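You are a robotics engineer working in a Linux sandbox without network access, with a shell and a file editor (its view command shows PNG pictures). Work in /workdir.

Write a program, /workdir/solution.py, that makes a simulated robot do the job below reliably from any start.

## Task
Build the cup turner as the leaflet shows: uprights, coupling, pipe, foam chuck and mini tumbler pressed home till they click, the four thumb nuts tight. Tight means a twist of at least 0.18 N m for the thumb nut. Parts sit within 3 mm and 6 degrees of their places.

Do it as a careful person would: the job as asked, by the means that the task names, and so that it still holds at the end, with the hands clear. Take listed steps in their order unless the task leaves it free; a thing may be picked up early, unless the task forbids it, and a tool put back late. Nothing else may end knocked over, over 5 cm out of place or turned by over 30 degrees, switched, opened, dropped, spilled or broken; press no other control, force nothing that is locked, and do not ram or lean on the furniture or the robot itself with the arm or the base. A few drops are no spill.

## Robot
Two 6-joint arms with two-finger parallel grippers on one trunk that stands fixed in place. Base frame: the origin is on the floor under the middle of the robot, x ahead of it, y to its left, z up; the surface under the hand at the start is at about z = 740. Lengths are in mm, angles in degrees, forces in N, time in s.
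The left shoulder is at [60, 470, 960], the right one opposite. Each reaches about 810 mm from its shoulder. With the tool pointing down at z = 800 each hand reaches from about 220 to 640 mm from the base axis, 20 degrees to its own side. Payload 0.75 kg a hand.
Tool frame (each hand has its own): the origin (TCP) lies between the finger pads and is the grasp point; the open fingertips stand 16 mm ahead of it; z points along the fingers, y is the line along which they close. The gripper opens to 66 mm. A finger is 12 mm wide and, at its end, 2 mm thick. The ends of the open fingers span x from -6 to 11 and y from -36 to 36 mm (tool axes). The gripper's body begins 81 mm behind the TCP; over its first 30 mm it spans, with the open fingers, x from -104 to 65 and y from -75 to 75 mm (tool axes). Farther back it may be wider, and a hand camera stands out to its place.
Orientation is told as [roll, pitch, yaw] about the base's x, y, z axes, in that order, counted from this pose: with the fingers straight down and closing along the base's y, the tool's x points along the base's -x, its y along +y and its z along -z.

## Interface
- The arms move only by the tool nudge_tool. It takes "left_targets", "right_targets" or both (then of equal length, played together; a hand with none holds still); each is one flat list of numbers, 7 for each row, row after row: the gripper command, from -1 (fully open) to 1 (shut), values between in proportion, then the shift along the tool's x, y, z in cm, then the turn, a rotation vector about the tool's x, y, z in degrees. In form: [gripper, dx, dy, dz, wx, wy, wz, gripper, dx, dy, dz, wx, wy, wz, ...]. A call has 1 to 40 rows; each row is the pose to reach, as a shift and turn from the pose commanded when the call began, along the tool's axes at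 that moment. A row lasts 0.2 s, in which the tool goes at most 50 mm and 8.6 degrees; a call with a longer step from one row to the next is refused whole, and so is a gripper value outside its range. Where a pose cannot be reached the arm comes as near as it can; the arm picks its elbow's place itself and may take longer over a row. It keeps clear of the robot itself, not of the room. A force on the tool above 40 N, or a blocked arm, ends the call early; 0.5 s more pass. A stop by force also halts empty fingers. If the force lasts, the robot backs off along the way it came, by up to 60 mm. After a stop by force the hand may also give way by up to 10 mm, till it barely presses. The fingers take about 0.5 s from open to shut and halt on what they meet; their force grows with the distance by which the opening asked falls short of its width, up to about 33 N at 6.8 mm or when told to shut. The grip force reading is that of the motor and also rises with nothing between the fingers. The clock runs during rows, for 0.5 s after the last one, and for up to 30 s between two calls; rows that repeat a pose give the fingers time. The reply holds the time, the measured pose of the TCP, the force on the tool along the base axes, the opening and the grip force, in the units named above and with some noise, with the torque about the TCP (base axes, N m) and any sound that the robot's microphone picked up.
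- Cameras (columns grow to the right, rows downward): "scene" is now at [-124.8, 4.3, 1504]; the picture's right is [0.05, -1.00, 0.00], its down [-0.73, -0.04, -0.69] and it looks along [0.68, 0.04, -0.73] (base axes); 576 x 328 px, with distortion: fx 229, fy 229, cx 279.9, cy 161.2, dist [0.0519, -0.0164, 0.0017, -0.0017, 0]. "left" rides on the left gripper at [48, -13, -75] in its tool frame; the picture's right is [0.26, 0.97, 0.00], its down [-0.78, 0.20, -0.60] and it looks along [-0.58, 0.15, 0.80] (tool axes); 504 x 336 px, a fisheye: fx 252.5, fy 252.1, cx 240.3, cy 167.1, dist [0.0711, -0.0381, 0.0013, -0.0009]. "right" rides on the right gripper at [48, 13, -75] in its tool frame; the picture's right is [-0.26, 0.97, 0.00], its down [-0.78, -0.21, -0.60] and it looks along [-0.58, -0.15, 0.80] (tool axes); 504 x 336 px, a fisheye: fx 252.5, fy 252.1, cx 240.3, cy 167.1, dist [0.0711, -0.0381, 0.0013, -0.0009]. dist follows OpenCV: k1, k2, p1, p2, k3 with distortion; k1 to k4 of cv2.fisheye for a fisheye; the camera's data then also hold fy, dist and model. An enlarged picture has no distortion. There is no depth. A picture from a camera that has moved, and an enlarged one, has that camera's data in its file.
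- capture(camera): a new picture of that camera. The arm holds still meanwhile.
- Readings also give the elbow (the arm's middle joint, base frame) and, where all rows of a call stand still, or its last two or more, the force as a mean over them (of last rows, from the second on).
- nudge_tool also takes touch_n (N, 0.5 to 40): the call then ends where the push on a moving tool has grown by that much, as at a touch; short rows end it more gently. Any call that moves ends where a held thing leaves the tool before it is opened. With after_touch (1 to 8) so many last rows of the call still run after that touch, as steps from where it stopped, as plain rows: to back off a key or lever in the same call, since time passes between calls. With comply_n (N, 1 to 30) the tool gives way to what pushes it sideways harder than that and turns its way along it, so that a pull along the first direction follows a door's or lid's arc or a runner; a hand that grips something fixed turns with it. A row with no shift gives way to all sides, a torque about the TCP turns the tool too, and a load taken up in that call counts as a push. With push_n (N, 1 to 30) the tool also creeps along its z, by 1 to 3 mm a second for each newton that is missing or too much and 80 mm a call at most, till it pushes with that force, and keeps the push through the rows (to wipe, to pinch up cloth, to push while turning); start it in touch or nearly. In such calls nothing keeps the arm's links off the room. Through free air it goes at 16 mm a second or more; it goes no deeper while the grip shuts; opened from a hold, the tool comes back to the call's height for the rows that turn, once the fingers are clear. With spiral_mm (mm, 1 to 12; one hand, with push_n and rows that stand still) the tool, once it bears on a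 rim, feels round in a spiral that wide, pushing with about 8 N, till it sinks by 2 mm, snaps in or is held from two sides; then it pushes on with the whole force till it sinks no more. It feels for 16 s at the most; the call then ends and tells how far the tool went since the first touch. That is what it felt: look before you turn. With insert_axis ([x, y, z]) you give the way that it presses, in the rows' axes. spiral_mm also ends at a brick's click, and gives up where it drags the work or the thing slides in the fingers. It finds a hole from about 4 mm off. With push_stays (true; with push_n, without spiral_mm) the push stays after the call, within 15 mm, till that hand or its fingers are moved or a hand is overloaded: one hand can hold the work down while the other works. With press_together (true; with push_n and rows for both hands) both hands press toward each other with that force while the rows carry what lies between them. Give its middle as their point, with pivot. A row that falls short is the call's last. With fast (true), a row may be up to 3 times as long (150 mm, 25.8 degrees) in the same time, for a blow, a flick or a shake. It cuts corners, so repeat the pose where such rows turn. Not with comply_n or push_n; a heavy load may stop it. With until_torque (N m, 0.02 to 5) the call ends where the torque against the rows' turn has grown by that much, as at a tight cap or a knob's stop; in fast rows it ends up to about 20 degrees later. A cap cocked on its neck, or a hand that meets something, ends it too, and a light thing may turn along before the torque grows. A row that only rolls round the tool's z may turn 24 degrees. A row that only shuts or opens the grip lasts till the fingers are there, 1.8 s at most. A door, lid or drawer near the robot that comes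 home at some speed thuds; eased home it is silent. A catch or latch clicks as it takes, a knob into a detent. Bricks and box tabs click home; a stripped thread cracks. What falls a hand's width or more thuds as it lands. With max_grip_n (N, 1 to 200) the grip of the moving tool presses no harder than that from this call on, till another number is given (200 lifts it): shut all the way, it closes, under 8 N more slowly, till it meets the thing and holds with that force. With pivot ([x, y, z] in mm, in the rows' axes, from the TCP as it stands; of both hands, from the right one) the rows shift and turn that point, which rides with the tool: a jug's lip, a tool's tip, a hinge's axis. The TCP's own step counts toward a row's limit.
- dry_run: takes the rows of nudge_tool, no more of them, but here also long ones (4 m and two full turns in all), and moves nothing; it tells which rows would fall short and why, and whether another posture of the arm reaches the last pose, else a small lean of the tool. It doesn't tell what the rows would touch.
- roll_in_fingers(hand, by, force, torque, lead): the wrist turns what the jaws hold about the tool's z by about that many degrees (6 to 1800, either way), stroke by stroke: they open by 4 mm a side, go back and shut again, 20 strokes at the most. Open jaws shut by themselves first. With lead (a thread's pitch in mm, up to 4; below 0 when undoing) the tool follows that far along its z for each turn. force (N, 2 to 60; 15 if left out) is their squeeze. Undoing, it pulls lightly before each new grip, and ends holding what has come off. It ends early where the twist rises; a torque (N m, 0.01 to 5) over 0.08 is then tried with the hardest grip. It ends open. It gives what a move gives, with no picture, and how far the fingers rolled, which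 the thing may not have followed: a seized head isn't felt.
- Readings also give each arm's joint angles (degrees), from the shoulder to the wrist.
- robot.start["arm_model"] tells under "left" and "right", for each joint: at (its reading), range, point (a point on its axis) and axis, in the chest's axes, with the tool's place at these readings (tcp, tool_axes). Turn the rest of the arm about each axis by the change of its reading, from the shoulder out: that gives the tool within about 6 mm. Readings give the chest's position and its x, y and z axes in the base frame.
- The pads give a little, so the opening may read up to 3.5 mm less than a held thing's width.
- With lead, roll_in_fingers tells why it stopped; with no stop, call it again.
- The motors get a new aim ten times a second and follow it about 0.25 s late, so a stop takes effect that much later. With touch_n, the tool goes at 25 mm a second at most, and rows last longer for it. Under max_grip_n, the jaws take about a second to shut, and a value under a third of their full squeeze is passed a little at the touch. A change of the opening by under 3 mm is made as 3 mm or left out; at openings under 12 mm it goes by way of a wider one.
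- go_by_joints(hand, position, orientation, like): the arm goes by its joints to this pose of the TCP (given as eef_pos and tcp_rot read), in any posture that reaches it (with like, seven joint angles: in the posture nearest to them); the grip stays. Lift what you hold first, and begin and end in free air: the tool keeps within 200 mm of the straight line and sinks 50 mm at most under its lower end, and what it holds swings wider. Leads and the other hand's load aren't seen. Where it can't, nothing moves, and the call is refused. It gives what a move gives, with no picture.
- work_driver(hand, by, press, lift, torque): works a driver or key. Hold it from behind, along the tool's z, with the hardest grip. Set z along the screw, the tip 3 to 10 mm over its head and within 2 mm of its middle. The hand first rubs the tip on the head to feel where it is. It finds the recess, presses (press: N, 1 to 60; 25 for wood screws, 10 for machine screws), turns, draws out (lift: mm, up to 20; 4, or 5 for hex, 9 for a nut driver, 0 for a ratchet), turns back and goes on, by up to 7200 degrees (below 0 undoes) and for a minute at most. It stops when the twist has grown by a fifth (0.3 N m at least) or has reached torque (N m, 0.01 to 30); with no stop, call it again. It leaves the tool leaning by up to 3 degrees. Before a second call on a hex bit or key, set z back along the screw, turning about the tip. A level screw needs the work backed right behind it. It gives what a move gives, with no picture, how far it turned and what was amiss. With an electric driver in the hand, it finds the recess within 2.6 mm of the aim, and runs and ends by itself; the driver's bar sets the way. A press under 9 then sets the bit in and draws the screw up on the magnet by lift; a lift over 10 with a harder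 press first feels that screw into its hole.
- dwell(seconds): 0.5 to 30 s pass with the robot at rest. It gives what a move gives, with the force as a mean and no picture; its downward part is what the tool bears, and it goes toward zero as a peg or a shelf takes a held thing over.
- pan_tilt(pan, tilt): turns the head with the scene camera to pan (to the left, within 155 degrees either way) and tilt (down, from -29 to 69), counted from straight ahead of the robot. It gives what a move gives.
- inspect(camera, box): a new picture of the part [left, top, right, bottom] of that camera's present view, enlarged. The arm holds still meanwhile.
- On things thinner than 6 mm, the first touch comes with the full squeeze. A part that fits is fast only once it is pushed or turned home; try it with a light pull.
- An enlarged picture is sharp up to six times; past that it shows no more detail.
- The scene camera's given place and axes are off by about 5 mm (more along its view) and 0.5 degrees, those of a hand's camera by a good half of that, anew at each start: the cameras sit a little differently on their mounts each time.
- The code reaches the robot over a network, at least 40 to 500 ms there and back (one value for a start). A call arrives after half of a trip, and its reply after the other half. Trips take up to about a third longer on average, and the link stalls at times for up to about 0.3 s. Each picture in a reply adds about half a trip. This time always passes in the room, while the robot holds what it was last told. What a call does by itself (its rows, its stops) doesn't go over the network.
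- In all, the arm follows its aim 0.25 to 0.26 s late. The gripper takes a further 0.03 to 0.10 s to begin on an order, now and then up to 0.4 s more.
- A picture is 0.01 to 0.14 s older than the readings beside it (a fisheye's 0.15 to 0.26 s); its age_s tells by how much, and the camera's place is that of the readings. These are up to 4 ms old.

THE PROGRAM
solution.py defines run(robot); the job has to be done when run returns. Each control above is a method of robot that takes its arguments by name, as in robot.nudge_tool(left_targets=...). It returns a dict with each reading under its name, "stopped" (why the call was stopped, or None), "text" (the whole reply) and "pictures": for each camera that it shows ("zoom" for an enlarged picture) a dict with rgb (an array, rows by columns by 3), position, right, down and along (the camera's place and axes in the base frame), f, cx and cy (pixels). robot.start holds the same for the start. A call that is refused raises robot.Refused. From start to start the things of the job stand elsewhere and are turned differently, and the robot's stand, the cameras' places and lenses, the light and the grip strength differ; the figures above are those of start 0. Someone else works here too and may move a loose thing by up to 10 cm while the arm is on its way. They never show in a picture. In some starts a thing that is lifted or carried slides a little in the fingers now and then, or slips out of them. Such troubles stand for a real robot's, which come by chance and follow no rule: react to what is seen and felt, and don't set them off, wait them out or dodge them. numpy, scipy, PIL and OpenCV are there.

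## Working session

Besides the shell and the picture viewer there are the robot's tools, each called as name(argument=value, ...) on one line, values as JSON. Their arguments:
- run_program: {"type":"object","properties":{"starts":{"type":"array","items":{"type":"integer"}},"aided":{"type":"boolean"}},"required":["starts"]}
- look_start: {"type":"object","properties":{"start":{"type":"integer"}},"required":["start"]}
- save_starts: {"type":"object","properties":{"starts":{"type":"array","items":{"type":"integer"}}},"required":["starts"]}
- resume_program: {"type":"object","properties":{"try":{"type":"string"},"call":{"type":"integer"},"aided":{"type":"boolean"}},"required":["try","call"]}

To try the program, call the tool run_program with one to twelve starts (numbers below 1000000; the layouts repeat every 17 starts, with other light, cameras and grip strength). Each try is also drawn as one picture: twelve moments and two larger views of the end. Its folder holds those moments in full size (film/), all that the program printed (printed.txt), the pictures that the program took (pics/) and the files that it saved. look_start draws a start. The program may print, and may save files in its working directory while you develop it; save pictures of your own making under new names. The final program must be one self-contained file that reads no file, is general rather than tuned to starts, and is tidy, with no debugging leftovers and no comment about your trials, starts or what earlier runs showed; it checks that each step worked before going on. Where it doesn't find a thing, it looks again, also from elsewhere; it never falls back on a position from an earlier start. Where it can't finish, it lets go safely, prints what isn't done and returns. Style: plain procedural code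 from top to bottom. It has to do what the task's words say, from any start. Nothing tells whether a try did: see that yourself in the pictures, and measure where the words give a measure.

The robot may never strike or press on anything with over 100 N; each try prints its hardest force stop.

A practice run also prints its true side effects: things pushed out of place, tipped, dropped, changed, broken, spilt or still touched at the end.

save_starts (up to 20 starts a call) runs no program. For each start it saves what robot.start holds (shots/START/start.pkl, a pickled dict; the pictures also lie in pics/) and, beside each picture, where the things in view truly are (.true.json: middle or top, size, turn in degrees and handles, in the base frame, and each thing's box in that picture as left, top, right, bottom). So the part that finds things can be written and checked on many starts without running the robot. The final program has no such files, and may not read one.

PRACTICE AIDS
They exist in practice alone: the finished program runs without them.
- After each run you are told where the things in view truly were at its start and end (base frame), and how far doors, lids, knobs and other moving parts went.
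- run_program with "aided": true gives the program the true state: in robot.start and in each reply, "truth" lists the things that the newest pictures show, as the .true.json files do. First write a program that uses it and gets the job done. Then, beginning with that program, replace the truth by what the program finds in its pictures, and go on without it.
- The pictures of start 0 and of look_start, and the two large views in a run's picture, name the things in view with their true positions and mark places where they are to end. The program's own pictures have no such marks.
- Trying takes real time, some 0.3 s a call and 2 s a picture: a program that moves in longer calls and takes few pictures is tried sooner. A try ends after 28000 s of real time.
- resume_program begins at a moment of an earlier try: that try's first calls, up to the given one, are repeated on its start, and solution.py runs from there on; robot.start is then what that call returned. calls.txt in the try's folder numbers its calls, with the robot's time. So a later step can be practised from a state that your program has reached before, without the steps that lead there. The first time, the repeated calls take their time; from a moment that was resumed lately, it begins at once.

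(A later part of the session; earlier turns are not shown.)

```bash
cd /workdir; cat src/d_vision.py src/e_arms.py
```

```text
# ---------------------------------------------------------------- fitting models to pictures

def camera_pose(picture):
    axes = np.array([picture["right"], picture["down"], picture["along"]], float).T
    return pose(Rotation.from_matrix(axes).as_matrix(), picture["position"])


def prepare(picture, camera):
    """A view: an enlarged picture with its slopes and thinned edges. The soft rims of shadows are played down."""
    smooth = cv2.GaussianBlur(picture["rgb"].astype(np.float32), (0, 0), 1.1)
    level = smooth - 0.8 * cv2.GaussianBlur(smooth, (0, 0), 3.0)
    scale = 1 / (8 * np.sqrt(120 * (cv2.blur(cv2.blur(smooth.mean(2), (21, 21)), (21, 21)) + 20)))[..., None]
    gx, gy = cv2.Sobel(level, -1, 1, 0) * scale, cv2.Sobel(level, -1, 0, 1) * scale
    xx, xy, yy = (cv2.GaussianBlur((a * b).sum(2), (0, 0), 0.7) for a, b in ((gx, gx), (gx, gy), (gy, gy)))
    strength = np.sqrt(np.hypot(xx - yy, 2 * xy))
    grain = max(float(np.median(np.sqrt(xx + yy))), 0.0015)
    twice = np.arctan2(2 * xy, xx - yy)
    u, v = np.meshgrid(np.arange(level.shape[1], dtype=np.float32), np.arange(level.shape[0], dtype=np.float32))
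    du, dv = np.cos(twice / 2), np.sin(twice / 2)
    ridge = np.all([strength >= cv2.remap(strength, u + s * du, v + s * dv, cv2.INTER_LINEAR) for s in SIDES], 0)
    weight = ridge * strength ** 2 / (strength ** 2 + (3 * grain) ** 2)
    return dict(rgb=smooth, f=picture["f"], centre=np.array([picture["cx"], picture["cy"]]), camera=camera,
                size=np.array(level.shape[1::-1]), slopes=(gx, gy), grain=grain, blurred={},
                edges=np.dstack([weight * np.cos(twice), weight * np.sin(twice)]).astype(np.float32))


def project(view, points):
    local = apply(inverse(view["camera"]), points)
    return local[..., :2] / np.maximum(local[..., 2:], 1) * view["f"] + view["centre"]


def in_picture(view, pixels):
    return np.all((pixels > 3) & (pixels < view["size"] - 4), -1)


def sample(image, pixels):
    pixels = pixels.astype(np.float32)
    return cv2.remap(image, pixels[..., 0], pixels[..., 1], cv2.INTER_LINEAR, borderMode=cv2.BORDER_REPLICATE)


def visible_edges(view, model, T, covers=(), limit=800):
    """Indices of the model's edge points that show when it has pose T; covers are (model, pose, fringe)."""
    eye = view["camera"][:3, 3]
    way = apply(inverse(T), eye) - model["points"]
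    outline = (way * model["left"]).sum(1) * (way * model["right"]).sum(1) < 0
    k = np.flatnonzero(model["sharp"] | outline)
    k = k[in_picture(view, project(view, apply(T, model["points"][k])))]
    k = k[np.linspace(0, len(k) - 1, min(len(k), limit)).astype(int)]
    for cover, place, fringe in [*covers, (model, T, -0.3)]:
        k = k[~hidden_by(cover, place, apply(T, model["points"][k]), eye, fringe)]
    return k


def edge_normals(view, model, T, k):
    """Edge points, their pixels, the edges' normals there and the share of the picture's edges that each stands for."""
    points = apply(T, model["points"][k])
    pixels = project(view, points)
    along = project(view, points + model["along"][k] @ T[:3, :3].T) - pixels
    length = norm(along) * model["length"][k]
    return points, pixels, unit(along)[:, ::-1] * [1, -1], length / length.sum()


def nearest_edges(view, pixels, normals, spread):
    """For each pixel, how far along its normal the likeliest edge of the picture lies, and how clear that is."""
    steps = np.arange(-np.ceil(2.5 * spread) - 1, np.ceil(2.5 * spread) + 1.1)
    line = pixels[:, None] + steps[:, None] * normals[:, None]
    gx, gy = (sum(sample(g, line + side * normals[:, None, ::-1] * [1, -1]) for side in (-2, 0, 2)) / 3 for g in view["slopes"])
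    nx, ny = normals.T[:, :, None, None].astype(np.float32)
    across, lengthwise = norm(gx * nx + gy * ny), norm(gx * ny - gy * nx)
    before, here, after = across[:, :-2], across[:, 1:-1], across[:, 2:]
    place = steps[1:-1] + np.clip(0.5 * (before - after) / np.minimum(before + after - 2 * here, -1e-9), -0.5, 0.5)
    strength = np.maximum(here - 2 * lengthwise[:, 1:-1], 0) * (here >= before) * (here > after)
    appeal = np.sqrt(strength) * np.exp(-0.5 * (place / spread) ** 2)
    best = np.arange(len(pixels)), appeal.argmax(1)
    return place[best], strength[best] ** 2 / (strength[best] ** 2 + (2.5 * view["grain"]) ** 2)


def pixel_rates(view, points, normals, pivot):
    """How far edge points move along their normals in the picture for each component of a step."""
    local = apply(inverse(view["camera"]), points)
    depth = local[:, 2:]
    rate = np.c_[normals, -(normals * local[:, :2]).sum(1, keepdims=True) / depth] * view["f"] / depth
    rate = rate @ view["camera"][:3, :3].T
    return np.c_[rate, np.radians(np.cross(points - pivot, rate))]


def doubt_of(shifts, turns, axes=np.eye(4)):
    """The covariance of a step, from its spreads along and about a frame's axes."""
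    R = np.kron(np.eye(2), axes[:3, :3])
    return R @ np.diag(np.r_[np.ones(3) * shifts, np.ones(3) * turns] ** 2) @ R.T


def refine(view, model, guess, doubt, start=None, covers=(), spreads=(5, 3, 2, 1.3, 1, 1)):
    """Fits the model's edges. doubt is the covariance of a step from the guess, about the model's middle."""
    T = guess if start is None else start
    prior = np.linalg.inv(doubt)
    for n, spread in enumerate(spreads):
        if n % 3 == 0:
            k = visible_edges(view, model, T, covers)
        if len(k) < 12:
            return dict(pose=guess, score=0.0, doubt=doubt, surprise=0.0, count=0)
        points, pixels, normals, share = edge_normals(view, model, T, k)
        gap, clarity = nearest_edges(view, pixels, normals, spread)
        middle = apply(T, model["middle"])
        rates = pixel_rates(view, points, normals, middle)
        so_far, step = step_between(guess, T, model["middle"]), np.zeros(6)
        for _ in range(3):
            weight = 60 * share * clarity / (1 + ((gap - rates @ step) / (0.6 * spread)) ** 2) ** 2 / (0.6 * spread) ** 2
            evidence = rates.T @ (rates * weight[:, None])
            step = np.linalg.solve(evidence + prior, rates.T @ (weight * gap) - prior @ so_far)
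        T = moved(T, middle, step)
    agreement = clarity * np.exp(-0.5 * ((gap - rates @ step) / 0.9) ** 2)
    return dict(pose=T, score=float(share @ agreement), doubt=np.linalg.inv(evidence + prior), count=len(k),
                surprise=float((so_far + step) @ prior @ (so_far + step)))


def best_shifts(view, model, T, reach, covers=(), count=2, blur=2.0):
    """Scores and poses near T, shifted across the line of sight by up to reach mm, at which the edges agree best."""
    k = visible_edges(view, model, T, covers, 220)
    if len(k) < 12:
        return []
    _, pixels, normals, share = edge_normals(view, model, T, k)
    if blur not in view["blurred"]:
        view["blurred"][blur] = cv2.GaussianBlur(view["edges"], (0, 0), blur)[::2, ::2] * blur * 2.5
    per_mm = view["f"] / apply(inverse(view["camera"]) @ T, model["middle"])[2]
    half = int(np.clip(reach * per_mm / 2, 1, 70)) + 1
    field = np.pad(view["blurred"][blur], ((half, half), (half, half), (0, 0)))
    windows = np.lib.stride_tricks.sliding_window_view(field, (2 * half + 1, 2 * half + 1), (0, 1))
    u, v = np.round(pixels / 2).astype(int).T
    twice = np.c_[normals[:, 0] ** 2 - normals[:, 1] ** 2, 2 * normals[:, 0] * normals[:, 1]]
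    score = np.tensordot((twice * share[:, None]).astype(np.float32), windows[v, u], 2)
    rows, columns = np.nonzero(score >= cv2.dilate(score, np.ones((5, 5), np.uint8)))
    best = np.argsort(-score[rows, columns])[:count]
    return [(score[row, column], shift(view["camera"][:3, :2] @ [column - half, row - half] * 2 / per_mm) @ T)
            for row, column in zip(rows[best], columns[best])]


# ---------------------------------------------------------------- the arms

SHOULDERS = {"left": np.array([60.0, 470, 960]), "right": np.array([60.0, -470, 960])}
UPPER_ARM, FOREARM, HAND = np.array([60.0, 0, 300]), 300.0, 199.8
JOINT_LOW, JOINT_HIGH = np.array([-130, -80, 24, -140, 16, -164]), np.array([130, 63, 165, 140, 119, 164])
STIFFNESS = np.array([2.5, 6, 8, 1.4, 2, 0.27])                  # N m for a degree
JOINT_SCATTER = np.array([0.08, 0.15, 0.12, 0.1, 0.12, 0.12])
FLANGE, DOWN = spin(Y, 90), np.diag([-1.0, 1, -1])


def arm_poses(hand, q):
    """The tool's pose, the elbow and the wrist for one set of joint angles or many."""
    R = spin(Z, q[..., 0]) @ spin(Y, q[..., 1])
    elbow = SHOULDERS[hand] + R @ UPPER_ARM
    R = R @ spin(Y, q[..., 2] - 90)
    wrist = elbow + FOREARM * R[..., 0]
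    R = R @ spin(X, q[..., 3]) @ spin(Y, q[..., 4]) @ spin(X, q[..., 5]) @ FLANGE
    return pose(R, wrist + HAND * R[..., 2]), elbow, wrist


def joints_for(hand, T):
    """Joint angles for one tool pose or many; beyond reach the arm is stretched toward it."""
    x, y, z = (T[..., :3, 3] - HAND * T[..., :3, 2] - SHOULDERS[hand]).T
    out, upper = np.hypot(x, y), norm(UPPER_ARM)
    span = np.hypot(out, z)
    rise = np.arctan2(z, out) + np.arccos(np.clip((upper ** 2 + span ** 2 - FOREARM ** 2) / (2 * upper * span), -1, 1))
    waist = np.degrees(np.arctan2(y, x))
    shoulder = np.degrees(np.arctan2(UPPER_ARM[2], UPPER_ARM[0]) - rise)
    dip = np.degrees(np.arctan2(upper * np.sin(rise) - z, out - upper * np.cos(rise)))
    M = spin(Y, -dip) @ spin(Z, -waist) @ T[..., :3, :3] @ FLANGE.T
    wrist = np.degrees([np.arctan2(M[..., 1, 0], -M[..., 2, 0]), np.arccos(np.clip(M[..., 0, 0], -1, 1)),
                        np.arctan2(M[..., 0, 1], M[..., 0, 2])])
    return np.stack([waist, shoulder, dip - shoulder + 90, *wrist], -1)


def joint_room(q):
    """Degrees left to the nearest joint limit."""
    return np.minimum(q - JOINT_LOW, JOINT_HIGH - q).min(-1)


def friction_band(hand, q):
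    """A joint comes to rest in a band beside its aim: the band's middle and half its width."""
    T, elbow, wrist = arm_poses(hand, q)
    lever = 0.83 * elbow + 1.02 * wrist + 0.4 * T[..., :3, 3] - 2.25 * SHOULDERS[hand]
    load = 9.81e-3 * (lever * spin(Z, q[..., 0])[..., 0]).sum(-1)[..., None] * np.eye(6)[1]
    return [0, 0.23, 0.34, 0, 0, 0] + 0.142 * load, arms[hand]["friction"] + 0.099 * load


def read_pose(reply, hand):
    return pose(Rotation.from_euler("xyz", reply[hand + "_tcp_rot"], degrees=True).as_matrix() @ DOWN, reply[hand + "_eef_pos"])


def joints(hand):
    """The true joint angles: the readings and their calibrated offsets."""
    return arms[hand]["read"] + arms[hand]["offsets"]


def tool_pose(hand):
    return arm_poses(hand, joints(hand))[0]


def take_readings(reply):
    for hand, arm in arms.items():
        arm.update(read=joints_for(hand, read_pose(reply, hand)), opening=reply[hand + "_gripper_width"],
                   squeeze=reply[hand + "_grip_force"],
                   force=np.array(reply.get(hand + "_mean force", reply[hand + "_force"])))
        if arm["held"]:
            arm["held"]["pose"] = tool_pose(hand) @ arm["held"]["in hand"]
    return reply


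def resting_aim(hand, q):
    """The aim at which the joints stay at q and press on nothing."""
    return q - arms[hand]["offsets"] - friction_band(hand, q)[0]


def forget_aim(hand):
    """After the robot has moved by itself, its aim is taken to lie in the middle of the friction band."""
    arms[hand].update(aim=resting_aim(hand, joints(hand)), trust=0.0)


def send(aims, **options):
    """Runs rows of joint aims for one hand or both. The last aim of the shorter list is held."""
    count = max(len(rows) for rows in aims.values())
    aims = {hand: np.vstack([arms[hand]["aim"], rows] + [rows[-1]] * (count - len(rows))) for hand, rows in aims.items()}
    tools = [arm_poses(hand, rows)[0] for hand, rows in aims.items()]
    steps = np.array([to_vector(inverse(T[:-1]) @ T[1:]) for T in tools])
    splits = np.maximum(norm(steps[..., :3]) / 47, norm(steps[..., 3:]) / 8.2).max(0).astype(int) + 1
    places = np.concatenate([k + np.arange(1, n + 1) / n for k, n in enumerate(splits)])
    for chunk in np.array_split(places, np.ceil(len(places) / 40)):
        targets = {}
        for hand, rows in aims.items():
            q = np.array([np.interp(chunk, np.arange(count + 1), column) for column in rows.T]).T
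            v = to_vector(inverse(arm_poses(hand, arms[hand]["aim"])[0]) @ arm_poses(hand, q)[0])
            targets[hand + "_targets"] = np.c_[np.full(len(q), arms[hand]["grip"]), v[:, :3] / 10, v[:, 3:]].ravel().tolist()
            arms[hand]["aim"] = q[-1]
        reply = take_readings(world["robot"].nudge_tool(**targets, **options))
        if reply["stopped"]:
            for hand in aims:
                forget_aim(hand)
            raise Setback(f"the move was stopped: {reply['stopped']}")
    return reply


def paced(hand, path, speed):
    """Rows along a path of joint angles, at up to speed mm/s and gentle at both ends."""
    T = arm_poses(hand, path)[0]
    steps = to_vector(inverse(T[:-1]) @ T[1:])
    turns = np.maximum(norm(steps[:, 3:]), 0.7 * np.abs(np.diff(path, axis=0)).max(1))
    rows = np.r_[0, np.cumsum(np.maximum(norm(steps[:, :3]) / (0.2 * speed), turns / min(7.5, speed / 12)) + 1e-6)]
    weights = np.r_[0.5, np.ones(int(rows[-1])), 0.5] if rows[-1] > 0.5 else np.ones(1)
    return np.array([np.interp(np.cumsum(weights) / weights.sum() * rows[-1], rows, column) for column in path.T]).T


def aims_for(hand, rows):
    """Aims that lead each joint through its friction to the wanted angles."""
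    steps = np.diff(np.vstack([joints(hand), rows]), axis=0)
    way = np.sign(steps) * (np.abs(steps) > 0.035 / len(rows))
    return resting_aim(hand, rows) + way * friction_band(hand, rows)[1], way[-1]


def follow(hand, path, speed, free=True):
    """Moves along a path of joint angles. In free air it learns from where the joints end."""
    arm, rows = arms[hand], paced(hand, path, speed)
    aims, way = aims_for(hand, rows)
    send({hand: np.vstack([aims, aims[-1], resting_aim(hand, rows[-1])])})
    if free:
        miss = joints(hand) - rows[-1]
        arm["aim"] = arm["aim"] + miss * (1 - 0.7 * arm["trust"])
        arm["friction"] = np.clip(arm["friction"] - 0.12 * arm["trust"] * way * np.clip(miss, -0.3, 0.3), 0.03, 0.8)
        arm["trust"] = min(arm["trust"] + 0.5, 1)


def straight_line(hand, start, end):
    step = step_between(start, end, np.zeros(3))
    shares = np.linspace(0, 1, int(max(norm(step[:3]) / 8, norm(step[3:]) / 3)) + 2)
    return joints_for(hand, moved(start, start[:3, 3], shares[:, None] * step))


def glide(hand, target, speed=100, free=True):
    path = straight_line(hand, tool_pose(hand), target)
    if joint_room(path).min() < min(-7, joint_room(path[0]) - 1) or np.abs(np.diff(path, axis=0)).max() > 25:
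        raise Setback("the arm can't go there in a straight line")
    follow(hand, path, speed, free)


def joint_rates(hand, point):
    """The step of a point of the tool for a degree of each joint, as columns."""
    T = arm_poses(hand, joints(hand) + 0.01 * np.r_[np.zeros((1, 6)), np.eye(6)])[0]
    return np.array([step_between(T[0], turned, point) for turned in T[1:]]).T / 0.01


def settle(hand, target, point, way, across=0.5, along=1.2):
    """Brings a point of the tool to its place within tolerances across and along a way.
    Every joint that moves adds an error of its own, so the last corrections use as few joints as will do."""
    weights = np.diag([1 / across] * 3 + [1 / 0.7] * 3)
    weights[:3, :3] -= np.outer(way, way) * (1 / across - 1 / along)
    for attempt in range(9):
        miss = step_between(tool_pose(hand), target, point)
        if norm(weights @ miss) < 1 + 0.1 * attempt:
            return
        if norm(miss[:3]) > 5 or norm(miss[3:]) > 3:
            if attempt > 1:
                raise Setback("something is in the hand's way")
            glide(hand, target, 70)
            continue
        rates, choices = weights @ joint_rates(hand, point), []
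        for used in list(itertools.product((0, 1), repeat=6))[1:]:
            change = np.linalg.solve((rates * used).T @ (rates * used) + np.eye(6), (rates * used).T @ weights @ miss)
            choices.append((np.hypot(norm(weights @ miss - rates @ change), np.linalg.norm(rates * used * JOINT_SCATTER)), change))
        follow(hand, joints(hand) + np.outer([0, 1], min(choices, key=lambda choice: choice[0])[1]), 60)


def push_aim(hand, point, force):
    """The aim at which a point of the tool pushes with a force from where it is."""
    torque = np.degrees(joint_rates(hand, point)[:3].T @ force) / 1000
    slack = friction_band(hand, joints(hand))[1] * np.clip(torque / STIFFNESS / 0.2, -1, 1)
    return resting_aim(hand, joints(hand)) + torque / STIFFNESS + slack


def relax(hand):
    send({hand: [resting_aim(hand, joints(hand))] * 2})


def set_opening(hand, opening, **options):
    """Opens the fingers to a width; 0 shuts them with their whole force."""
    arms[hand]["grip"] = float(np.clip(1 - opening / 33, -1, 1))
    send({hand: [arms[hand]["aim"]] * 2}, **options)
```

```bash
cd /workdir; cat src/f_paths.py src/g_look.py
```

```text
# ---------------------------------------------------------------- keeping clear

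def gripper_balls():
    """Balls that fill the gripper: x, y, z, radius, and how far y follows the opening."""
    balls = []
    for back, s, k in itertools.product((1.3, 4, 8, 13, 19, 26, 34, 44, 56, 70), SIDES, (-1, 0, 1)):
        radius = 1.2 + 0.16 * back
        balls.append((FINGER_X + k * (3.7 + 0.2 * back), s * (0.1 + 0.1 * back + radius), FINGER_TIP - back, radius, s / 2))
    balls += [(x, y, -86, 16, 0) for x in (-9, 15) for y in np.linspace(-63, 63, 7)]
    balls += [(x, y, z, 18, 0) for x in (-97, -72, -47) for y in (-11, 11) for z in (-101, -123)]
    balls += [(50, y, -80, 18, 0) for y in (-13, 13)] + [(-8, 0, -115, 38, 0), (0, 0, -160, 40, 0), (0, 0, -200, 42, 0)]
    return np.array(balls)


GRIPPER = gripper_balls()
FINGER_BALLS = GRIPPER[:, 4] != 0


def spread_points(points, count):
    """Some of the points, as far apart as can be."""
    chosen, gaps = [], norm(points - points.mean(0)) + 1e3
    for _ in range(count):
        chosen.append(points[gaps.argmax()])
        gaps = np.minimum(gaps, norm(points - chosen[-1]))
    return np.array(chosen)


SKINS = {kind: spread_points(np.r_[model["points"], model["hull"]], 70) for kind, model in MODELS.items()}


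def gripper_points(opening):
    return GRIPPER[:, :3] + np.outer(GRIPPER[:, 4], Y) * opening


def arm_balls(hand, q, opening, held=None):
    """Centres and radii of balls for the gripper, the forearm and what is held, for rows of joint angles."""
    T, elbow, wrist = arm_poses(hand, q)
    load = apply(held["in hand"], SKINS[held["kind"]]) if held else np.zeros((0, 3))
    forearm = wrist[:, None] + np.linspace(0.15, 1, 7)[:, None] * (elbow - wrist)[:, None]
    return (np.concatenate([apply(T, gripper_points(opening)), forearm, apply(T, load)], 1),
            np.r_[GRIPPER[:, 3], np.full(7, 40), np.zeros(len(load))])


def standing_things(*but):
    """The things whose places are known and that no hand holds."""
    left_out = [*but, *(arm["held"] for arm in arms.values())]
    return [thing for thing in world["things"] if thing["pose"] is not None and not any(thing is other for other in left_out)]


def middle_of(thing):
    return apply(thing["pose"], MODELS[thing["kind"]]["middle"])


def gaps(centres, radii, things, horizon=25):
    """How far each ball is from the table, the wall and the things, up to a horizon."""
    radii = np.broadcast_to(radii, centres.shape[:-1])
    gap = np.minimum(np.minimum(centres[..., 2] - world["table"], world["wall"] - centres[..., 1]) - radii, horizon)
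    for thing in things:
        model = MODELS[thing["kind"]]
        local = apply(inverse(thing["pose"]), centres)
        near = (np.abs(local - model["middle"]) - (model["high"] - model["middle"])).max(-1) < radii + horizon
        if near.any():
            gap[near] = np.minimum(gap[near], distance(model, local[near]) - radii[near])
    return gap


def other(hand):
    return HANDS[hand == "left"]


def arm_gaps(hand, q, opening, things, held=None, horizon=25, mind_other=True):
    """The gaps of an arm's balls, for rows of joint angles."""
    centres, radii = arm_balls(hand, q, opening, held)
    gap = gaps(centres, radii, things, horizon)
    if mind_other:
        (others,), their_radii = arm_balls(other(hand), joints(other(hand))[None], arms[other(hand)]["opening"])
        for centre, radius in zip(others[their_radii > 6], their_radii[their_radii > 6]):
            if norm(centres[:, 0] - centre).min() < 620:
                gap = np.minimum(gap, norm(centres - centre) - radii - radius)
    return gap


def raised(hand, q, height):
    """Joint angles like q, with the tool at some height at least, and drawn in as far as that needs."""
    T, _, wrist = arm_poses(hand, q)
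    lift = max(height - T[2, 3], 0) * Z
    arm = wrist + lift - SHOULDERS[hand]
    surplus = max(norm(arm[:2]) - np.sqrt(max(595 ** 2 - arm[2] ** 2, 0)), 0)
    return np.clip(joints_for(hand, shift(lift - surplus * unit(arm * [1, 1, 0])) @ T), JOINT_LOW, JOINT_HIGH)


def through(corners):
    legs = [np.linspace(a, b, int(np.abs((b - a) * [1, 1, 1, 0.4, 0.4, 0.25]).max() / 1.2) + 2)[1:] for a, b in itertools.pairwise(corners)]
    return np.vstack([corners[0], *legs])


def travel(hand, target, margin=18):
    """Goes to a pose by the shortest of some routes that keeps clear of everything."""
    arm, here, there = arms[hand], joints(hand), joints_for(hand, target)
    routes = [[here, there]]
    for height in np.arange(min(tool_pose(hand)[2, 3], target[2, 3]) + 35, 1130, 45):
        up, down = raised(hand, here, height), raised(hand, there, height)
        routes += [[here, up, there], [here, down, there], [here, up, down, there]]
    paths = sorted((through(route) for route in routes), key=lambda path: len(paced(hand, path, 230)))
    best = (-np.inf, None)
    for path in paths:
        gap = arm_gaps(hand, path, arm["opening"], standing_things(), arm["held"], margin + 5)
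        covered = np.r_[0, np.cumsum(norm(np.diff(arm_poses(hand, path)[0][:, :3, 3], axis=0)))][:, None]
        wanted = np.minimum(gap[0].min() + 0.2 * covered, gap[-1].min() + 0.2 * (covered[-1] - covered))
        best = max(best, ((gap - np.minimum(wanted, margin)).min(), path), key=lambda entry: entry[0])
        if best[0] > -0.5:
            break
    if best[0] < -0.6 * margin:
        raise Setback("no clear way was found")
    follow(hand, best[1], 230)


def park(hand):
    """Draws a hand back to where it hides nothing."""
    target = pose(DOWN, [220, 0.85 * SHOULDERS[hand][1], 1100])
    if norm(tool_pose(hand)[:3, 3] - target[:3, 3]) > 40:
        travel(hand, target)


def leaning_tools(leans=(0, 15, 30, 45), rolls=range(0, 360, 30)):
    """Orientations of a tool that points down or leans to any side."""
    tilts = [spin([np.cos(a), np.sin(a), 0], lean) for lean in leans for a in np.radians(range(0, 360, 45) if lean else [0])]
    return pose(np.array([tilt @ spin(Z, roll) @ DOWN for tilt in tilts for roll in rolls]))


def viewpoints(hand, point, away, margin=35):
    """Clear tool poses, and their joint angles, from which the hand's camera sees a point above its fingers."""
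    eye = arms[hand]["mount"]
    T = shift(point) @ leaning_tools() @ shift(-apply(eye, away * unit(np.array([0, -0.22, 1]))))
    q = joints_for(hand, T)
    keep = joint_room(q) > 4
    T, q = T[keep], q[keep]
    keep = arm_gaps(hand, q, arms[hand]["opening"], standing_things(), arms[hand]["held"], margin + 1).min(1, initial=99) > margin
    return T[keep], q[keep]


# ---------------------------------------------------------------- finding things

# Colours against the table's: log red / green, log blue / green and log brightness, as middle and spread.
WOOD, PLAIN = ((0.28, -0.23, -0.2), (0.13, 0.13, 0.5)), (0.11, 0.06)
COLOURS = {
    "leaflet": ((*PLAIN, 0.3), (0.06, 0.06, 0.15)), "base": ((0.2, -0.14, 0.1), (0.08, 0.11, 0.3)),
    "left tray": ((0.09, 0.1, -0.55), (0.05, 0.05, 0.22)), "right tray": ((0.09, 0.1, -0.55), (0.05, 0.05, 0.22)),
    "motor upright": WOOD, "pipe upright": WOOD, "motor clamp": WOOD, "pipe clamp": WOOD,
    "cord peg": ((0.33, 0.03, -0.75), (0.14, 0.09, 0.35)), "drip pan": ((-0.26, 0.55, -0.4), (0.17, 0.2, 0.5)),
    "motor": ((0.09, 0.01, -0.4), (0.05, 0.06, 0.45)), "washer": ((*PLAIN, 0.1), (0.05, 0.05, 0.3)),
    "thumb nut": ((0.85, 0.08, -0.4), (0.33, 0.16, 0.5)), "coupling": ((0.33, -0.35, -0.55), (0.13, 0.22, 0.4)),
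    "pipe": ((*PLAIN, 0.2), (0.05, 0.05, 0.25)), "foam chuck": ((-0.22, -0.68, -0.3), (0.17, 0.25, 0.5)),
    "tumbler": ((0.5, 0.31, -0.1), (0.26, 0.16, 0.45)), "table": ((0, 0, -0.1), (0.05, 0.06, 0.4)),
}


def shades(rgb):
    level = np.log(rgb + 8)
    return np.stack([level[..., 0] - level[..., 1], level[..., 2] - level[..., 1], level.mean(-1)], -1)


def likeness(view, kind):
    """How much each pixel has the colour of a kind of thing."""
    middle, spread = COLOURS[kind]
    return np.exp(-0.5 * norm((shades(view["rgb"]) - world["table shade"][view["name"]] - middle) / spread) ** 3 / 1.7).astype(np.float32)


def snap(camera, points):
    """A view of the part of a camera's picture that holds the points."""
    lens = world["lenses"][camera]
    eye = world["scene"] if camera == "scene" else tool_pose(camera) @ arms[camera]["mount"]
    local = apply(inverse(eye), points)
    angle = np.radians(np.minimum(angle_between(local, Z), 60))[:, None]
    pixels = unit(local[:, :2]) * lens["f"] * (np.tan(angle) if camera == "scene" else angle * (1 + 0.05 * angle ** 2))
    size = np.array(lens["rgb"].shape[1::-1])
    low, high = (np.clip(corner + [lens["cx"], lens["cy"]], 0, size) for corner in (pixels.min(0), pixels.max(0)))
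    shape = size / size[1] if camera == "scene" else np.ones(2)
    half = shape * np.clip(((high - low) / shape).max() / 2 + 3, size[1] / 11, size[1] / 2)
    centre = np.clip((low + high) / 2, half, size - half)
    reply = world["robot"].inspect(camera=camera, box=[int(v) for v in np.r_[centre - half, centre + half]])
    return dict(prepare(reply["pictures"]["zoom"], eye), name=camera)


def around(point, radius):
    return point + radius * np.r_[np.eye(3), -np.eye(3)]


def outline_of(model, T, slack):
    return np.vstack([around(point, slack) for point in apply(T, model["corners"])])


def covers_in(view, *but):
    """What may stand between the camera and a thing: the fingers and the other things."""
    covers = [(fingers(arms[hand]["opening"]), tool_pose(hand), 0.8) for hand in HANDS
              if hand == view["name"] or in_picture(view, project(view, tool_pose(hand)[:3, 3]))]
    for thing in world["things"]:
        if thing["pose"] is not None and not any(thing is left_out for left_out in but):
            pixels = project(view, apply(thing["pose"], MODELS[thing["kind"]]["corners"]))
            if np.all(pixels.max(0) > 0) and np.all(pixels.min(0) < view["size"]):
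                covers.append((MODELS[thing["kind"]], thing["pose"], -0.9))
    return covers


def shade_around(view, thing):
    """The table's shades in a ring round a thing."""
    ring = apply(thing["pose"], np.c_[arc((0, 0), 1, 0, 357, 120) * (MODELS[thing["kind"]]["high"][:2] * 1.2 + 30), np.zeros(120)])
    for model, place, _ in covers_in(view):
        ring = ring[~hidden_by(model, place, ring, view["camera"][:3, 3], 2)]
    pixels = project(view, ring)
    column, row = pixels[in_picture(view, pixels)].astype(int).T
    return shades(view["rgb"][row, column])


def silhouette(view, model, T):
    mask = np.zeros(view["size"][::-1], np.uint8)
    pixels = np.clip(project(view, apply(T, model["hull"])), -3000, 3000)
    return cv2.fillConvexPoly(mask, cv2.convexHull(np.round(pixels).astype(np.int32)), 1)


def fit_near(view, model, T, doubt, covers):
    """The best fit of a model that is within its doubt of pose T."""
    reach = 2.5 * np.sqrt(np.linalg.eigvalsh(doubt[:3, :3])[-1])
    middle = apply(T, model["middle"])
    steps = np.random.default_rng(0).multivariate_normal(np.zeros(6), doubt, 12)
    sight = middle - view["camera"][:3, 3]
    steps[:, :3] = np.outer(steps[:, :3] @ unit(sight), unit(sight))
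    change = (np.radians(norm(steps[:, 3:])) + norm(steps[:, :3]) / norm(sight)).mean() * model["radius"] * view["f"] / norm(sight)
    tries = [T, *moved(T, middle, np.r_[steps, -steps].reshape(2, -1, 6)[:, :int(change / 1.5)].reshape(-1, 6))] if change > 3 else [T]
    hits = [hit for guess in tries for hit in best_shifts(view, model, guess, reach, covers, blur=2.5)]
    starts = [T] + [start for _, start in sorted(hits, key=lambda hit: -hit[0])[:4]]
    best = max((refine(view, model, T, doubt, start, covers) for start in starts), key=merit)
    return max(best, refine(view, model, T, doubt, best["pose"], covers, (6, 5, 4, 3, 2, 1.3, 1, 1)), key=merit)


def merit(fit):
    return fit["score"] - 0.004 * fit["surprise"]


def rest_orientations(kind, step, rests):
    """The ways a kind of thing can lie, at headings some degrees apart."""
    found = []
    for up in rests:
        turns = SYMMETRY.get(kind, 1) if up[:2] == (0, 0) else 1
        headings = np.arange(-30, 31, step) if kind == "leaflet" else np.arange(0, 360 / turns, step) if turns < ROUND else [0]
        found += [turn(Z, a) @ aligning(np.array(up, float), Z) for a in headings]
    return found


def let_down(kind, T, way):
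    """Pose T, slid along a way till the thing lies on the table, a tray or the base."""
    supports = [thing for thing in standing_things() if thing["kind"] in ("base", *TRAYS) and kind not in ("base", "leaflet", *TRAYS)]
    skin = apply(T, SKINS[kind])
    offsets = np.outer(world["table"] + np.arange(30, -0.1, -0.5) - apply(T, MODELS[kind]["hull"])[:, 2].min(), way / way[2])
    touching = gaps(skin + offsets[:, None], 0, supports, 2).min(1) < 0.1
    return shift(offsets[touching.argmax() if touching.any() else -1]) @ T


def search(view, thing, spot, reach, tint):
    """The best fit of a thing lying in any way near a spot. tint tells which pixels may belong to it."""
    kind, model, covers = thing["kind"], MODELS[thing["kind"]], covers_in(view, thing)
    per_mm = view["f"] / apply(inverse(view["camera"]), spot)[2]
    tinted = dict(view, edges=view["edges"] * cv2.dilate(tint, np.ones((7, 7)))[..., None], blurred={})
    step, blur = np.clip(600 / model["radius"], 5, 15), max(2, round(0.035 * model["radius"] * per_mm))
    hits = []
    for R in rest_orientations(kind, step, RESTS[kind]):
        T = let_down(kind, shift(spot) @ R @ shift(-model["middle"]), unit(spot - view["camera"][:3, 3]))
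        hits += best_shifts(tinted, model, T, reach, (), 1, blur)
    fits = []
    for _, T in sorted(hits, key=lambda hit: -hit[0])[:12]:
        T = let_down(kind, T, unit(apply(T, model["middle"]) - view["camera"][:3, 3]))
        tilt = np.clip(400 / model["radius"] - 2, 0.3, 12)
        fit = refine(view, model, T, doubt_of((8, 8, 3), (tilt, tilt, step)), None, covers, (7, 5, 4, 3, 2, 1.5, 1, 1))
        inside = tint[silhouette(view, model, fit["pose"]) > 0]
        fits.append(dict(fit, score=fit["score"] * min(1, 0.5 + 1.5 * inside.sum() / (inside.size + 1))))
    return max(fits, key=merit, default=dict(score=0, surprise=0))


def unexplained(view, thing):
    """Which pixels have a thing's colour and belong to nothing else."""
    tint = likeness(view, thing["kind"])
    for known in standing_things(thing):
        if known["kind"] not in TRAYS:
            mask = cv2.dilate(silhouette(view, MODELS[known["kind"]], known["pose"]), np.ones((3, 3)))
            tint[mask > 0] *= 0.5 if known["kind"] == "base" and thing["kind"] not in TRAYS else 0
    return tint


def table_views():
    return [snap("scene", np.array([(x, y + s * 270, world["table"]) for x in (world["front"] + 20, world["front"] + 560) for s in SIDES])) for y in (440, 0, -440)]


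def colour_spots(views, thing):
    """Places on the table where a thing's colour gathers, the likeliest first."""
    model, cell = MODELS[thing["kind"]], 3.0
    grid = np.stack(np.meshgrid(np.arange(world["front"], 1150 if thing["kind"] == "leaflet" else world["front"] + 520, cell), np.arange(-750, world["wall"], cell),
                                [world["table"] + (model["middle"][2] if len(RESTS[thing["kind"]]) == 1 else 15)], indexing="ij"), -1)[:, :, 0]
    tint = np.zeros(grid.shape[:2], np.float32)
    for view in views:
        pixels = project(view, grid)
        tint = np.maximum(tint, sample(unexplained(view, thing), pixels) * in_picture(view, pixels))
    width = 0.4 * model["radius"] / cell
    tint = cv2.GaussianBlur(tint, (0, 0), width) - 0.7 * cv2.GaussianBlur(tint, (0, 0), 3 * width)
    peaks = (tint >= cv2.dilate(tint, np.ones((2 * int(width) + 7,) * 2))) & (tint > 0.25 * tint.max())
    return grid[peaks][np.argsort(-tint[peaks])]


def find(thing, views):
    """Looks over the whole table for a thing, with the scene camera."""
    thing["pose"], radius, best = None, MODELS[thing["kind"]]["radius"], dict(score=0, surprise=0)
    for spot in colour_spots(views, thing)[:6]:
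        view = snap("scene", around(spot, radius + 30))
        best = max(best, search(view, thing, spot, 0.4 * radius + 15, unexplained(view, thing)), key=merit)
        if best["score"] > 0.55:
            break
    if best["score"] < 0.33:
        raise Setback(f"the {thing['kind']} was not found")
    thing.update(pose=best["pose"], doubt=best["doubt"] + doubt_of((3, 3, 2), 1), sure=False)
```

```bash
cd /workdir; cat src/h_survey.py src/i_grips.py
```

```text
# ---------------------------------------------------------------- survey and calibration

def new_thing(kind, place=None):
    world["things"].append(dict(kind=kind, pose=place, doubt=doubt_of(8, 3), sure=True))
    return world["things"][-1]


def the(kind):
    return next(thing for thing in world["things"] if thing["kind"] == kind)


def wake(robot):
    """Takes over the robot's data and draws both hands back."""
    pictures = robot.start["pictures"]
    world.update(robot=robot, lenses=pictures, table=740.0, front=200.0, wall=700.0, things=[])
    for hand in HANDS:
        arms[hand] = dict(offsets=np.zeros(6), friction=np.array([0.14, 0.24, 0.42, 0.15, 0.2, 0.2]), grip=-1.0, held=None,
                          mount=inverse(read_pose(robot.start, hand)) @ camera_pose(pictures[hand]))
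    take_readings(robot.start)
    for hand in HANDS:
        forget_aim(hand)
    for hand in HANDS:
        park(hand)
    take_readings(robot.pan_tilt(pan=0, tilt=50))
    world["scene"] = camera_pose(robot.capture(camera="scene")["pictures"]["scene"])


def survey_table():
    """Finds the table's colour and edges, the leaflet, the base and the trays."""
    views = table_views()
    shade = shades(views[1]["rgb"]).reshape(-1, 3)
    world["table shade"] = dict(scene=np.median(shade[shade[:, 0] < np.percentile(shade[:, 0], 35)], 0))
    grid = np.stack(np.meshgrid(np.arange(150, 600, 2.0), np.arange(-200, 200, 4.0), [world["table"]], indexing="ij"), -1)[:, :, 0]
    pixels = project(views[1], grid)
    bare = (sample(likeness(views[1], "table"), pixels) * in_picture(views[1], pixels)).mean(1)
    world["front"] = grid[np.argmax(cv2.blur(bare, (1, 9)) > 0.5 * bare.max()), 0, 0]
    find(new_thing("base"), views)
    find(new_thing("leaflet"), [snap("scene", around(np.array([800, 100, world["table"] + 100]), 450))])
    trays = [new_thing(kind) for kind in TRAYS]
    for tray, view in zip(trays, views[::2]):
        find(tray, [view])
        if heading(tray["pose"]) > 0:
            tray["pose"] = tray["pose"] @ turn(Z, 180)
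    world["wall"] = middle_of(trays[0])[1] + 340


LANDMARKS = ("base", *TRAYS)
SPREADS = np.r_[([0.8] * 3 + [2.5] * 3 + [2.5] * 3 + [0.3] * 3) * 2, [6] * 3, [0.5] * 3, [20, 20, 5] * 3, 1]


def adopt(x, given):
    """Takes x as the errors in what was given: joint readings, cameras' places, landmarks' places and the table's height."""
    for k, hand in enumerate(HANDS):
        arms[hand].update(offsets=x[12 * k:12 * k + 6], mount=given[hand] @ from_vector(x[12 * k + 6:12 * k + 12]))
    world.update(scene=given["scene"] @ from_vector(x[24:30]), table=given["table"] + x[-1])
    for kind, step in zip(LANDMARKS, x[30:39].reshape(3, 3)):
        the(kind)["pose"] = shift(*(given[kind][:2, 3] + step[:2]), world["table"]) @ turn(Z, heading(given[kind]) + step[2])


def expected_pose(sighting):
    """Where the calibration puts what was sighted, in the frame of its view."""
    camera = sighting["view"]["name"]
    tool = None if camera == "scene" else arm_poses(camera, sighting["read"] + arms[camera]["offsets"])[0]
    eye = world["scene"] if camera == "scene" else tool @ arms[camera]["mount"]
    return sighting["view"]["camera"] @ inverse(eye) @ (tool if sighting["kind"] == "fingers" else the(sighting["kind"])["pose"])


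def measure(sighting, doubt):
    expected = expected_pose(sighting)
    fit = fit_near(sighting["view"], sighting["model"], expected, doubt, sighting["covers"])
    floor = doubt_of(0.1, 0.1) if sighting["kind"] == "fingers" else doubt_of(0.4, 0.12 if sighting["kind"] == "base" else 0.3)
    evidence = np.linalg.inv(fit["doubt"] + floor) * np.clip((fit["score"] - 0.3) / 0.4, 0.001, 1) ** 3
    sighting.update(pose=fit["pose"], score=fit["score"], weight=np.linalg.cholesky(evidence).T)


def adjust(x, given, sightings):
    """The errors that explain the sightings best; sightings that disagree with the rest count less."""
    def misfits(x):
        adopt(x, given)
        return np.array([s["weight"] @ step_between(s["pose"], expected_pose(s), s["model"]["middle"]) for s in sightings])

    miss = misfits(x)
    rates = np.stack([misfits(x + 0.01 * nudge) - miss for nudge in np.diag(SPREADS)], -1).reshape(-1, len(x)) / 0.01
    for tolerance in (300, 100, 30, 15, 8, 5, 4, 4):
        weight = np.repeat(1 / (1 + (norm(miss) / tolerance) ** 2), 6)
        x = x - SPREADS * np.linalg.solve(rates.T @ (rates * weight[:, None]) + np.eye(len(x)), rates.T @ (weight * miss.ravel()) + x / SPREADS)
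        miss = misfits(x)
    return x


def calibrate():
    """Looks at the fingers, the base and the trays from postures that differ as much as possible, and solves for the errors."""
    given = dict(scene=world["scene"], table=world["table"], **{hand: arms[hand]["mount"] for hand in HANDS},
                 **{kind: the(kind)["pose"] for kind in LANDMARKS})
    x, sightings = np.zeros(len(SPREADS)), []
    for kind in LANDMARKS:
        view = snap("scene", outline_of(MODELS[kind], the(kind)["pose"], 10))
        sightings.append(dict(view=view, kind=kind, model=MODELS[kind], covers=()))
        measure(sightings[-1], doubt_of(8, 2))
    for hand in HANDS:
        postures, bare = [joints(hand)], []
        for kind, away in (("base", 330), ("base", 280), ("base", 330), ("base", 280), (hand + " tray", 380)):
            T, q = viewpoints(hand, middle_of(the(kind)), away, 70)
            novelty = norm((q[:, None] - postures) * [1, 1, 1, 1, 1, 0.3]).min(1) - 0.12 * np.abs(q - joints(hand)).max(1)
            travel(hand, T[np.argmax(novelty - 1e3 * (T[:, 2, 3] < world["table"] + 190))], 60)
            postures.append(joints(hand))
            view = snap(hand, around(apply(tool_pose(hand) @ arms[hand]["mount"], 100 * Z), 80))
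            sightings += [dict(view=view, read=arms[hand]["read"], kind="fingers", model=fingers(arms[hand]["opening"]), covers=()),
                          dict(view=view, read=arms[hand]["read"], kind=kind, model=MODELS[kind], covers=covers_in(view, the(kind)))]
            measure(sightings[-2], doubt_of(4, 0.4))
            measure(sightings[-1], doubt_of(18, 3.5) if len(postures) < 4 else doubt_of(9, 1.5))
            x = adjust(x, given, sightings)
            bare.append(shade_around(view, the(kind)))
        world["table shade"][hand] = np.median(np.vstack(bare), 0)
        park(hand)
    for sighting in sightings:
        if sighting["kind"] != "fingers":
            measure(sighting, doubt_of(4, 1))
    adjust(x, given, sightings)
    for kind in LANDMARKS:
        the(kind)["doubt"] = doubt_of((1, 1, 0.3), (0.1, 0.1, 0.3))


def survey_parts():
    """Checks each part's place on its tray, and looks over the table for those that are not there."""
    missing = []
    for tray, stock in TRAYS.items():
        parts = [new_thing(kind, the(tray)["pose"] @ place) for kind, place in stock]
        view = snap("scene", np.vstack([apply(part["pose"], MODELS[part["kind"]]["corners"]) for part in parts + [the(tray)]]))
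        for part in parts:
            model = MODELS[part["kind"]]
            fit = fit_near(view, model, part["pose"], doubt_of((2, 2, 0.5), (0.5, 0.5, 2)), covers_in(view, part))
            tint = likeness(view, part["kind"])[silhouette(view, model, fit["pose"]) > 0].mean()
            part.update(pose=fit["pose"], doubt=fit["doubt"] + doubt_of((2, 2, 0.3), (0.5, 0.5, 1)))
            if fit["score"] + 0.3 * min(tint, 0.5) < 0.42 or part["kind"] == "thumb nut":
                missing.append(part)
    for part in missing:
        part["pose"] = None
    views = table_views()
    for part in missing:
        find(part, views)


# ---------------------------------------------------------------- choosing grips

STANDOFF = 45.0
LEEWAY = 0.6 + 0.25 * GRIPPER[:, 3]


def grips_at(point, closing, width, depth, best, spread=180, firm=True, cost=0.0, pad=FINGER_X):
    """Grips that close along an axis at a point, with the fingertips some depth past it. They come from the best
    direction or up to spread degrees beside it; only firm ones will do for fitting the part."""
    grips = []
    for angle, side in itertools.product(range(-min(spread, 165), spread + 1, 15), SIDES):
        ahead = spin(closing, angle) @ best
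        R = np.c_[np.cross(side * closing, ahead), side * closing, ahead]
        grips.append(dict(tool=pose(R, point - R @ [pad, 0, FINGER_TIP - depth]), width=width, firm=firm, cost=cost + abs(angle) / 60))
    return grips


def clamp_grips(half, height, beside):
    return (grips_at((0, 0, height - 5), X, 2 * half, 3, -Z, 60)
            + grips_at((0, beside, height / 2), X, 2 * half, 4, -Z, firm=False)
            + [grip for y in (beside, 42) for grip in grips_at((0, y, height / 2), Z, height, 4, -Y, 135, False)])


def upright_grips(half):
    return (grips_at((0, 0, 52), X, 2 * half, 3, -Z, 45) + grips_at((0, 28, 35), X, 2 * half, 4, -Y, firm=False)
            + grips_at((0, STUD_Y, AXIS_HEIGHT + 16), Y, 6, 5, -Z, 90, False, 1))


def rod_grips(radius, places, depth, spread=45, **options):
    return [grip for k, z in enumerate(places) for grip in grips_at((0, 0, z), Y, 2 * radius, depth, X, spread, cost=0.3 * k, **options)]


GRIPS = {
    "base": [grip for x, s in itertools.product((PIPE_X, MOTOR_X), SIDES)
             for grip in grips_at((x, s * 47.7, BASE_TOP - 10), Y, 34.6, 2, -Z, 30, cost=abs(x) / 60)]
            + grips_at((-150.7, 0, BASE_TOP - 10), X, 18.6, 2, -Z, 45, cost=3),
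    "cord peg": grips_at((0, 0, 60), Y, 8, 8, -Z, 90) + grips_at((0, 0, 50), Y, 8, 2.5, X, 15, False, 1),
    "drip pan": grips_at((0, 0, 11), Y, 56, 2, -Z, 45) + grips_at((0, 0, 8), Y, 56, 2, Z, 45, False)
                + grips_at((42, 0, 9), Y, 56, 2, -X, 90, False),
    "motor upright": upright_grips(16),
    "pipe upright": upright_grips(10),
    "motor": grips_at((-14, 0, 11), Z, 22, 5, X, 45) + rod_grips(25, [11], 6, 180, firm=False),
    "motor clamp": clamp_grips(16, 36, 34),
    "pipe clamp": clamp_grips(10, 22, 24),
    "washer": grips_at((0, 0, 1.5), Y, 16.4, 3.5, -Z, 15) + grips_at((0, 0, 1.5), Y, 16.4, 0.3, -Z, 0, cost=2),
    "thumb nut": grips_at((0, 0, 12), Y, 28, 5, -Z, 0, pad=0) + grips_at((0, 0, 12), Y, 28, 3, -Z, firm=False),
    "coupling": rod_grips(9, [13], 5) + rod_grips(7.55, [26], 5) + rod_grips(9, [12], 3, 180, firm=False),
    "pipe": rod_grips(10.7, [122, 140, 45], 6),
    "foam chuck": rod_grips(22, [22], 7) + rod_grips(22, [20], 5, 180, firm=False),
    "tumbler": rod_grips(26, [55, 40], 7) + rod_grips(26, [62, 18], 5, 180, firm=False),
}


def symmetries(kind):
    count = SYMMETRY.get(kind, 1)
    turns = turn(Z, np.arange(count) * 360 / count)
    return np.r_[turns, turns @ turn(X, 180, MODELS[kind]["middle"])] if kind in ("cord peg", "washer") else turns


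def open_width(grip):
    return min(grip["width"] + 14, 66)


def fits_part(kind, grip):
    """Whether the open gripper can come to a grip without meeting the part itself."""
    centres = apply(grip["tool"] @ shift(np.outer([0, 10, 20, 35], -Z)), gripper_points(open_width(grip)))
    return (distance(MODELS[kind], centres) - GRIPPER[:, 3] > 0.5 * LEEWAY).all()


GRIPS = {kind: [grip for grip in grips if fits_part(kind, grip)] for kind, grips in GRIPS.items()}


def tool_costs(hand, tools, openings, way_out, things, divide=None):
    """How awkward it is for a hand to come to each tool pose and leave by a way, or the reverse; infinite where it can't.
    Where two hands meet, each keeps to its side of y = divide."""
    costs = np.zeros(len(tools)) if divide is not None else (angle_between(tools[:, :3, 2], -Z) / 40) ** 2
    room, leeway = np.full(len(tools), 20.0), np.full(len(tools), 4.0)
    checks = [(0, 0), (STANDOFF, 0), (0, 1), (10, 0), (25, 0), (0, 0.25), (0, 0.6)]
    k = np.arange(len(tools))
    for back, out in checks:
        if len(k):
            room[k] = np.minimum(room[k], joint_room(joints_for(hand, shift(out * way_out) @ tools[k] @ shift(0, 0, -back))))
            k = k[room[k] > 0]
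    for back, out in checks:
        points = GRIPPER[:, :3] + GRIPPER[:, 4:] * Y * (openings[k, None, None] - 10 * bool(out))
        centres = apply(shift(out * way_out) @ tools[k] @ shift(0, 0, -back), points)
        gap = gaps(centres, GRIPPER[:, 3], things, 20)
        if divide is not None:
            gap = np.minimum(gap, np.sign(SHOULDERS[hand][1]) * (centres[..., 1] - divide) - GRIPPER[:, 3])
        leeway[k] = np.minimum(leeway[k], (gap / LEEWAY).min(1, initial=4))
        k = k[leeway[k] > 0.9]
    costs[k] += 4 / leeway[k] - 1 + 12 / (room[k] + 3)
    return np.where(np.isin(np.arange(len(tools)), k), costs, np.inf)


def grip_costs(hand, thing, grips, place):
    """For each grip, the least cost of it with the thing at a place, and the tool's pose for that."""
    tools = place["pose"] @ symmetries(thing["kind"]) @ np.array([grip["tool"] for grip in grips])[:, None]
    openings = np.repeat([open_width(grip) - place.get("snug", 0) for grip in grips], tools.shape[1])
    flat = tools.reshape(-1, 4, 4)
    costs = tool_costs(hand, flat, openings, place["way out"], standing_things(thing), place.get("divide"))
    costs = (costs + np.abs(joints_for(hand, flat) - joints(hand)).max(1) / 300).reshape(tools.shape[:2])
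    return costs.min(1) + [grip["cost"] / 2 for grip in grips], tools[np.arange(len(grips)), costs.argmin(1)]


def free_spots(thing):
    """Level places on the table or the base with room for a thing: for both hands, for each, and some more of each sort."""
    base, size = the("base"), np.sort(MODELS[thing["kind"]]["high"] - MODELS[thing["kind"]]["low"])[-1] / 2
    grid = np.array(list(itertools.product(np.arange(world["front"] + size + 20, 700, 12), np.arange(-500, 600, 12), [world["table"]])))
    if size < 20:
        grid = np.r_[grid, apply(base["pose"], list(itertools.product(range(-100, 150, 8), (-52, 52), [BASE_TOP])))]
    things = standing_things(thing)
    ring = np.c_[arc((0, 0), size + 2, 0, 330, 12), np.full(12, 6.0)]
    grid = grid[gaps(grid[:, None] + np.r_[ring, ring / 2], 0, things, 10).min(1) > 3]
    heights = np.array([30, 60, 100, 140.0])
    room = gaps(grid[:, None] + heights[:, None] * Z, 0.5 * heights + 5, things, 20).min(1)
    reaches = np.array([norm((grid - SHOULDERS[hand])[:, :2]) for hand in HANDS]).T
    spots = []
    for limits in ((540, 660), (430, 2000), (2000, 430), (560, 560), (680, 540)) * 3:
        crowding = np.sum([norm(grid - spot) < 30 for spot in spots], 0)
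        spots.append(grid[np.argmin(np.maximum(reaches - limits, 0).max(1) - 2 * room + 1e3 * crowding + 0.02 * reaches.sum(1))])
    return spots


def stopovers(thing):
    """Places where a thing can change grips, in lots of rising effort: in the air between the hands, or set down."""
    kind, model = thing["kind"], MODELS[thing["kind"]]
    meeting = np.array([340, 0, world["table"] + 230])
    if kind in ("cord peg", "pipe"):
        yield [dict(pose=shift(meeting) @ turn(X, a) @ shift(-model["middle"]), divide=0, cost=0, **{"way out": 10 * Z}) for a in (90, -90)]
    spots = free_spots(thing)
    for rests, some in ((RESTS[kind][:1], spots[:5]), (RESTS[kind][1:], spots[:3]), (RESTS[kind][:1], spots[5:])):
        lot = []
        for spot, R in itertools.product(some, rest_orientations(kind, 30, rests)):
            low = apply(R, model["hull"] - model["middle"])[:, 2].min()
            lot.append(dict(pose=shift(spot - low * Z) @ R @ shift(-model["middle"]), cost=1, **{"way out": 25 * Z}))
        yield lot


def plan(thing, seat):
    """The next leg of the best way to bring a thing to its seat: a hand, its grip, and the place and tool pose
    at which that hand takes the thing or, if it holds it already, to which it brings it."""
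    holder = next((hand for hand in HANDS if arms[hand]["held"] is thing), None)
    grips = GRIPS[thing["kind"]] + ([dict(thing["grip"], tool=inverse(thing["in hand"]))] if holder else [])
    unfit = np.where([grip["firm"] for grip in grips], 0, np.inf)
    here = thing.get("stopover") or dict(pose=thing["pose"], **{"way out": 25 * Z})
    places, costs, tools = [], [], []
    for lot in itertools.chain([[here, seat]], stopovers(thing)):
        for place in lot:
            options = [grip_costs(hand, thing, grips, place) for hand in HANDS]
            places.append(place), costs.append([option[0] for option in options]), tools.append([option[1] for option in options])
        reach = np.array(costs)
        bring = np.full(reach.shape, np.inf)
        bring[1] = reach[1] + unfit + np.where([hand in seat["hands"] for hand in HANDS], 0, np.inf)[:, None]
        for _ in range(4):
            take = (reach + bring.min(0))[..., :len(GRIPS[thing["kind"]])]
            for k, place in enumerate(places[2:], 2):
                onward = take[k].min(1)
                bring[k] = reach[k] + 6 + place["cost"] + (onward[::-1, None] if "divide" in place else onward.min())
        if holder and "divide" not in here:
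            h = HANDS.index(holder)
            k = bring[:, h, -1].argmin()
            if np.isfinite(bring[k, h, -1]):
                return holder, grips[-1], places[k], tools[k][h][-1]
        else:
            take[0, [hand == holder for hand in HANDS]] = np.inf
            h, g = np.unravel_index(take[0].argmin(), take[0].shape)
            if np.isfinite(take[0, h, g]):
                return HANDS[h], grips[g], here, tools[0][h][g]
    raise Setback(f"no grip on the {thing['kind']} leads to its place")
```

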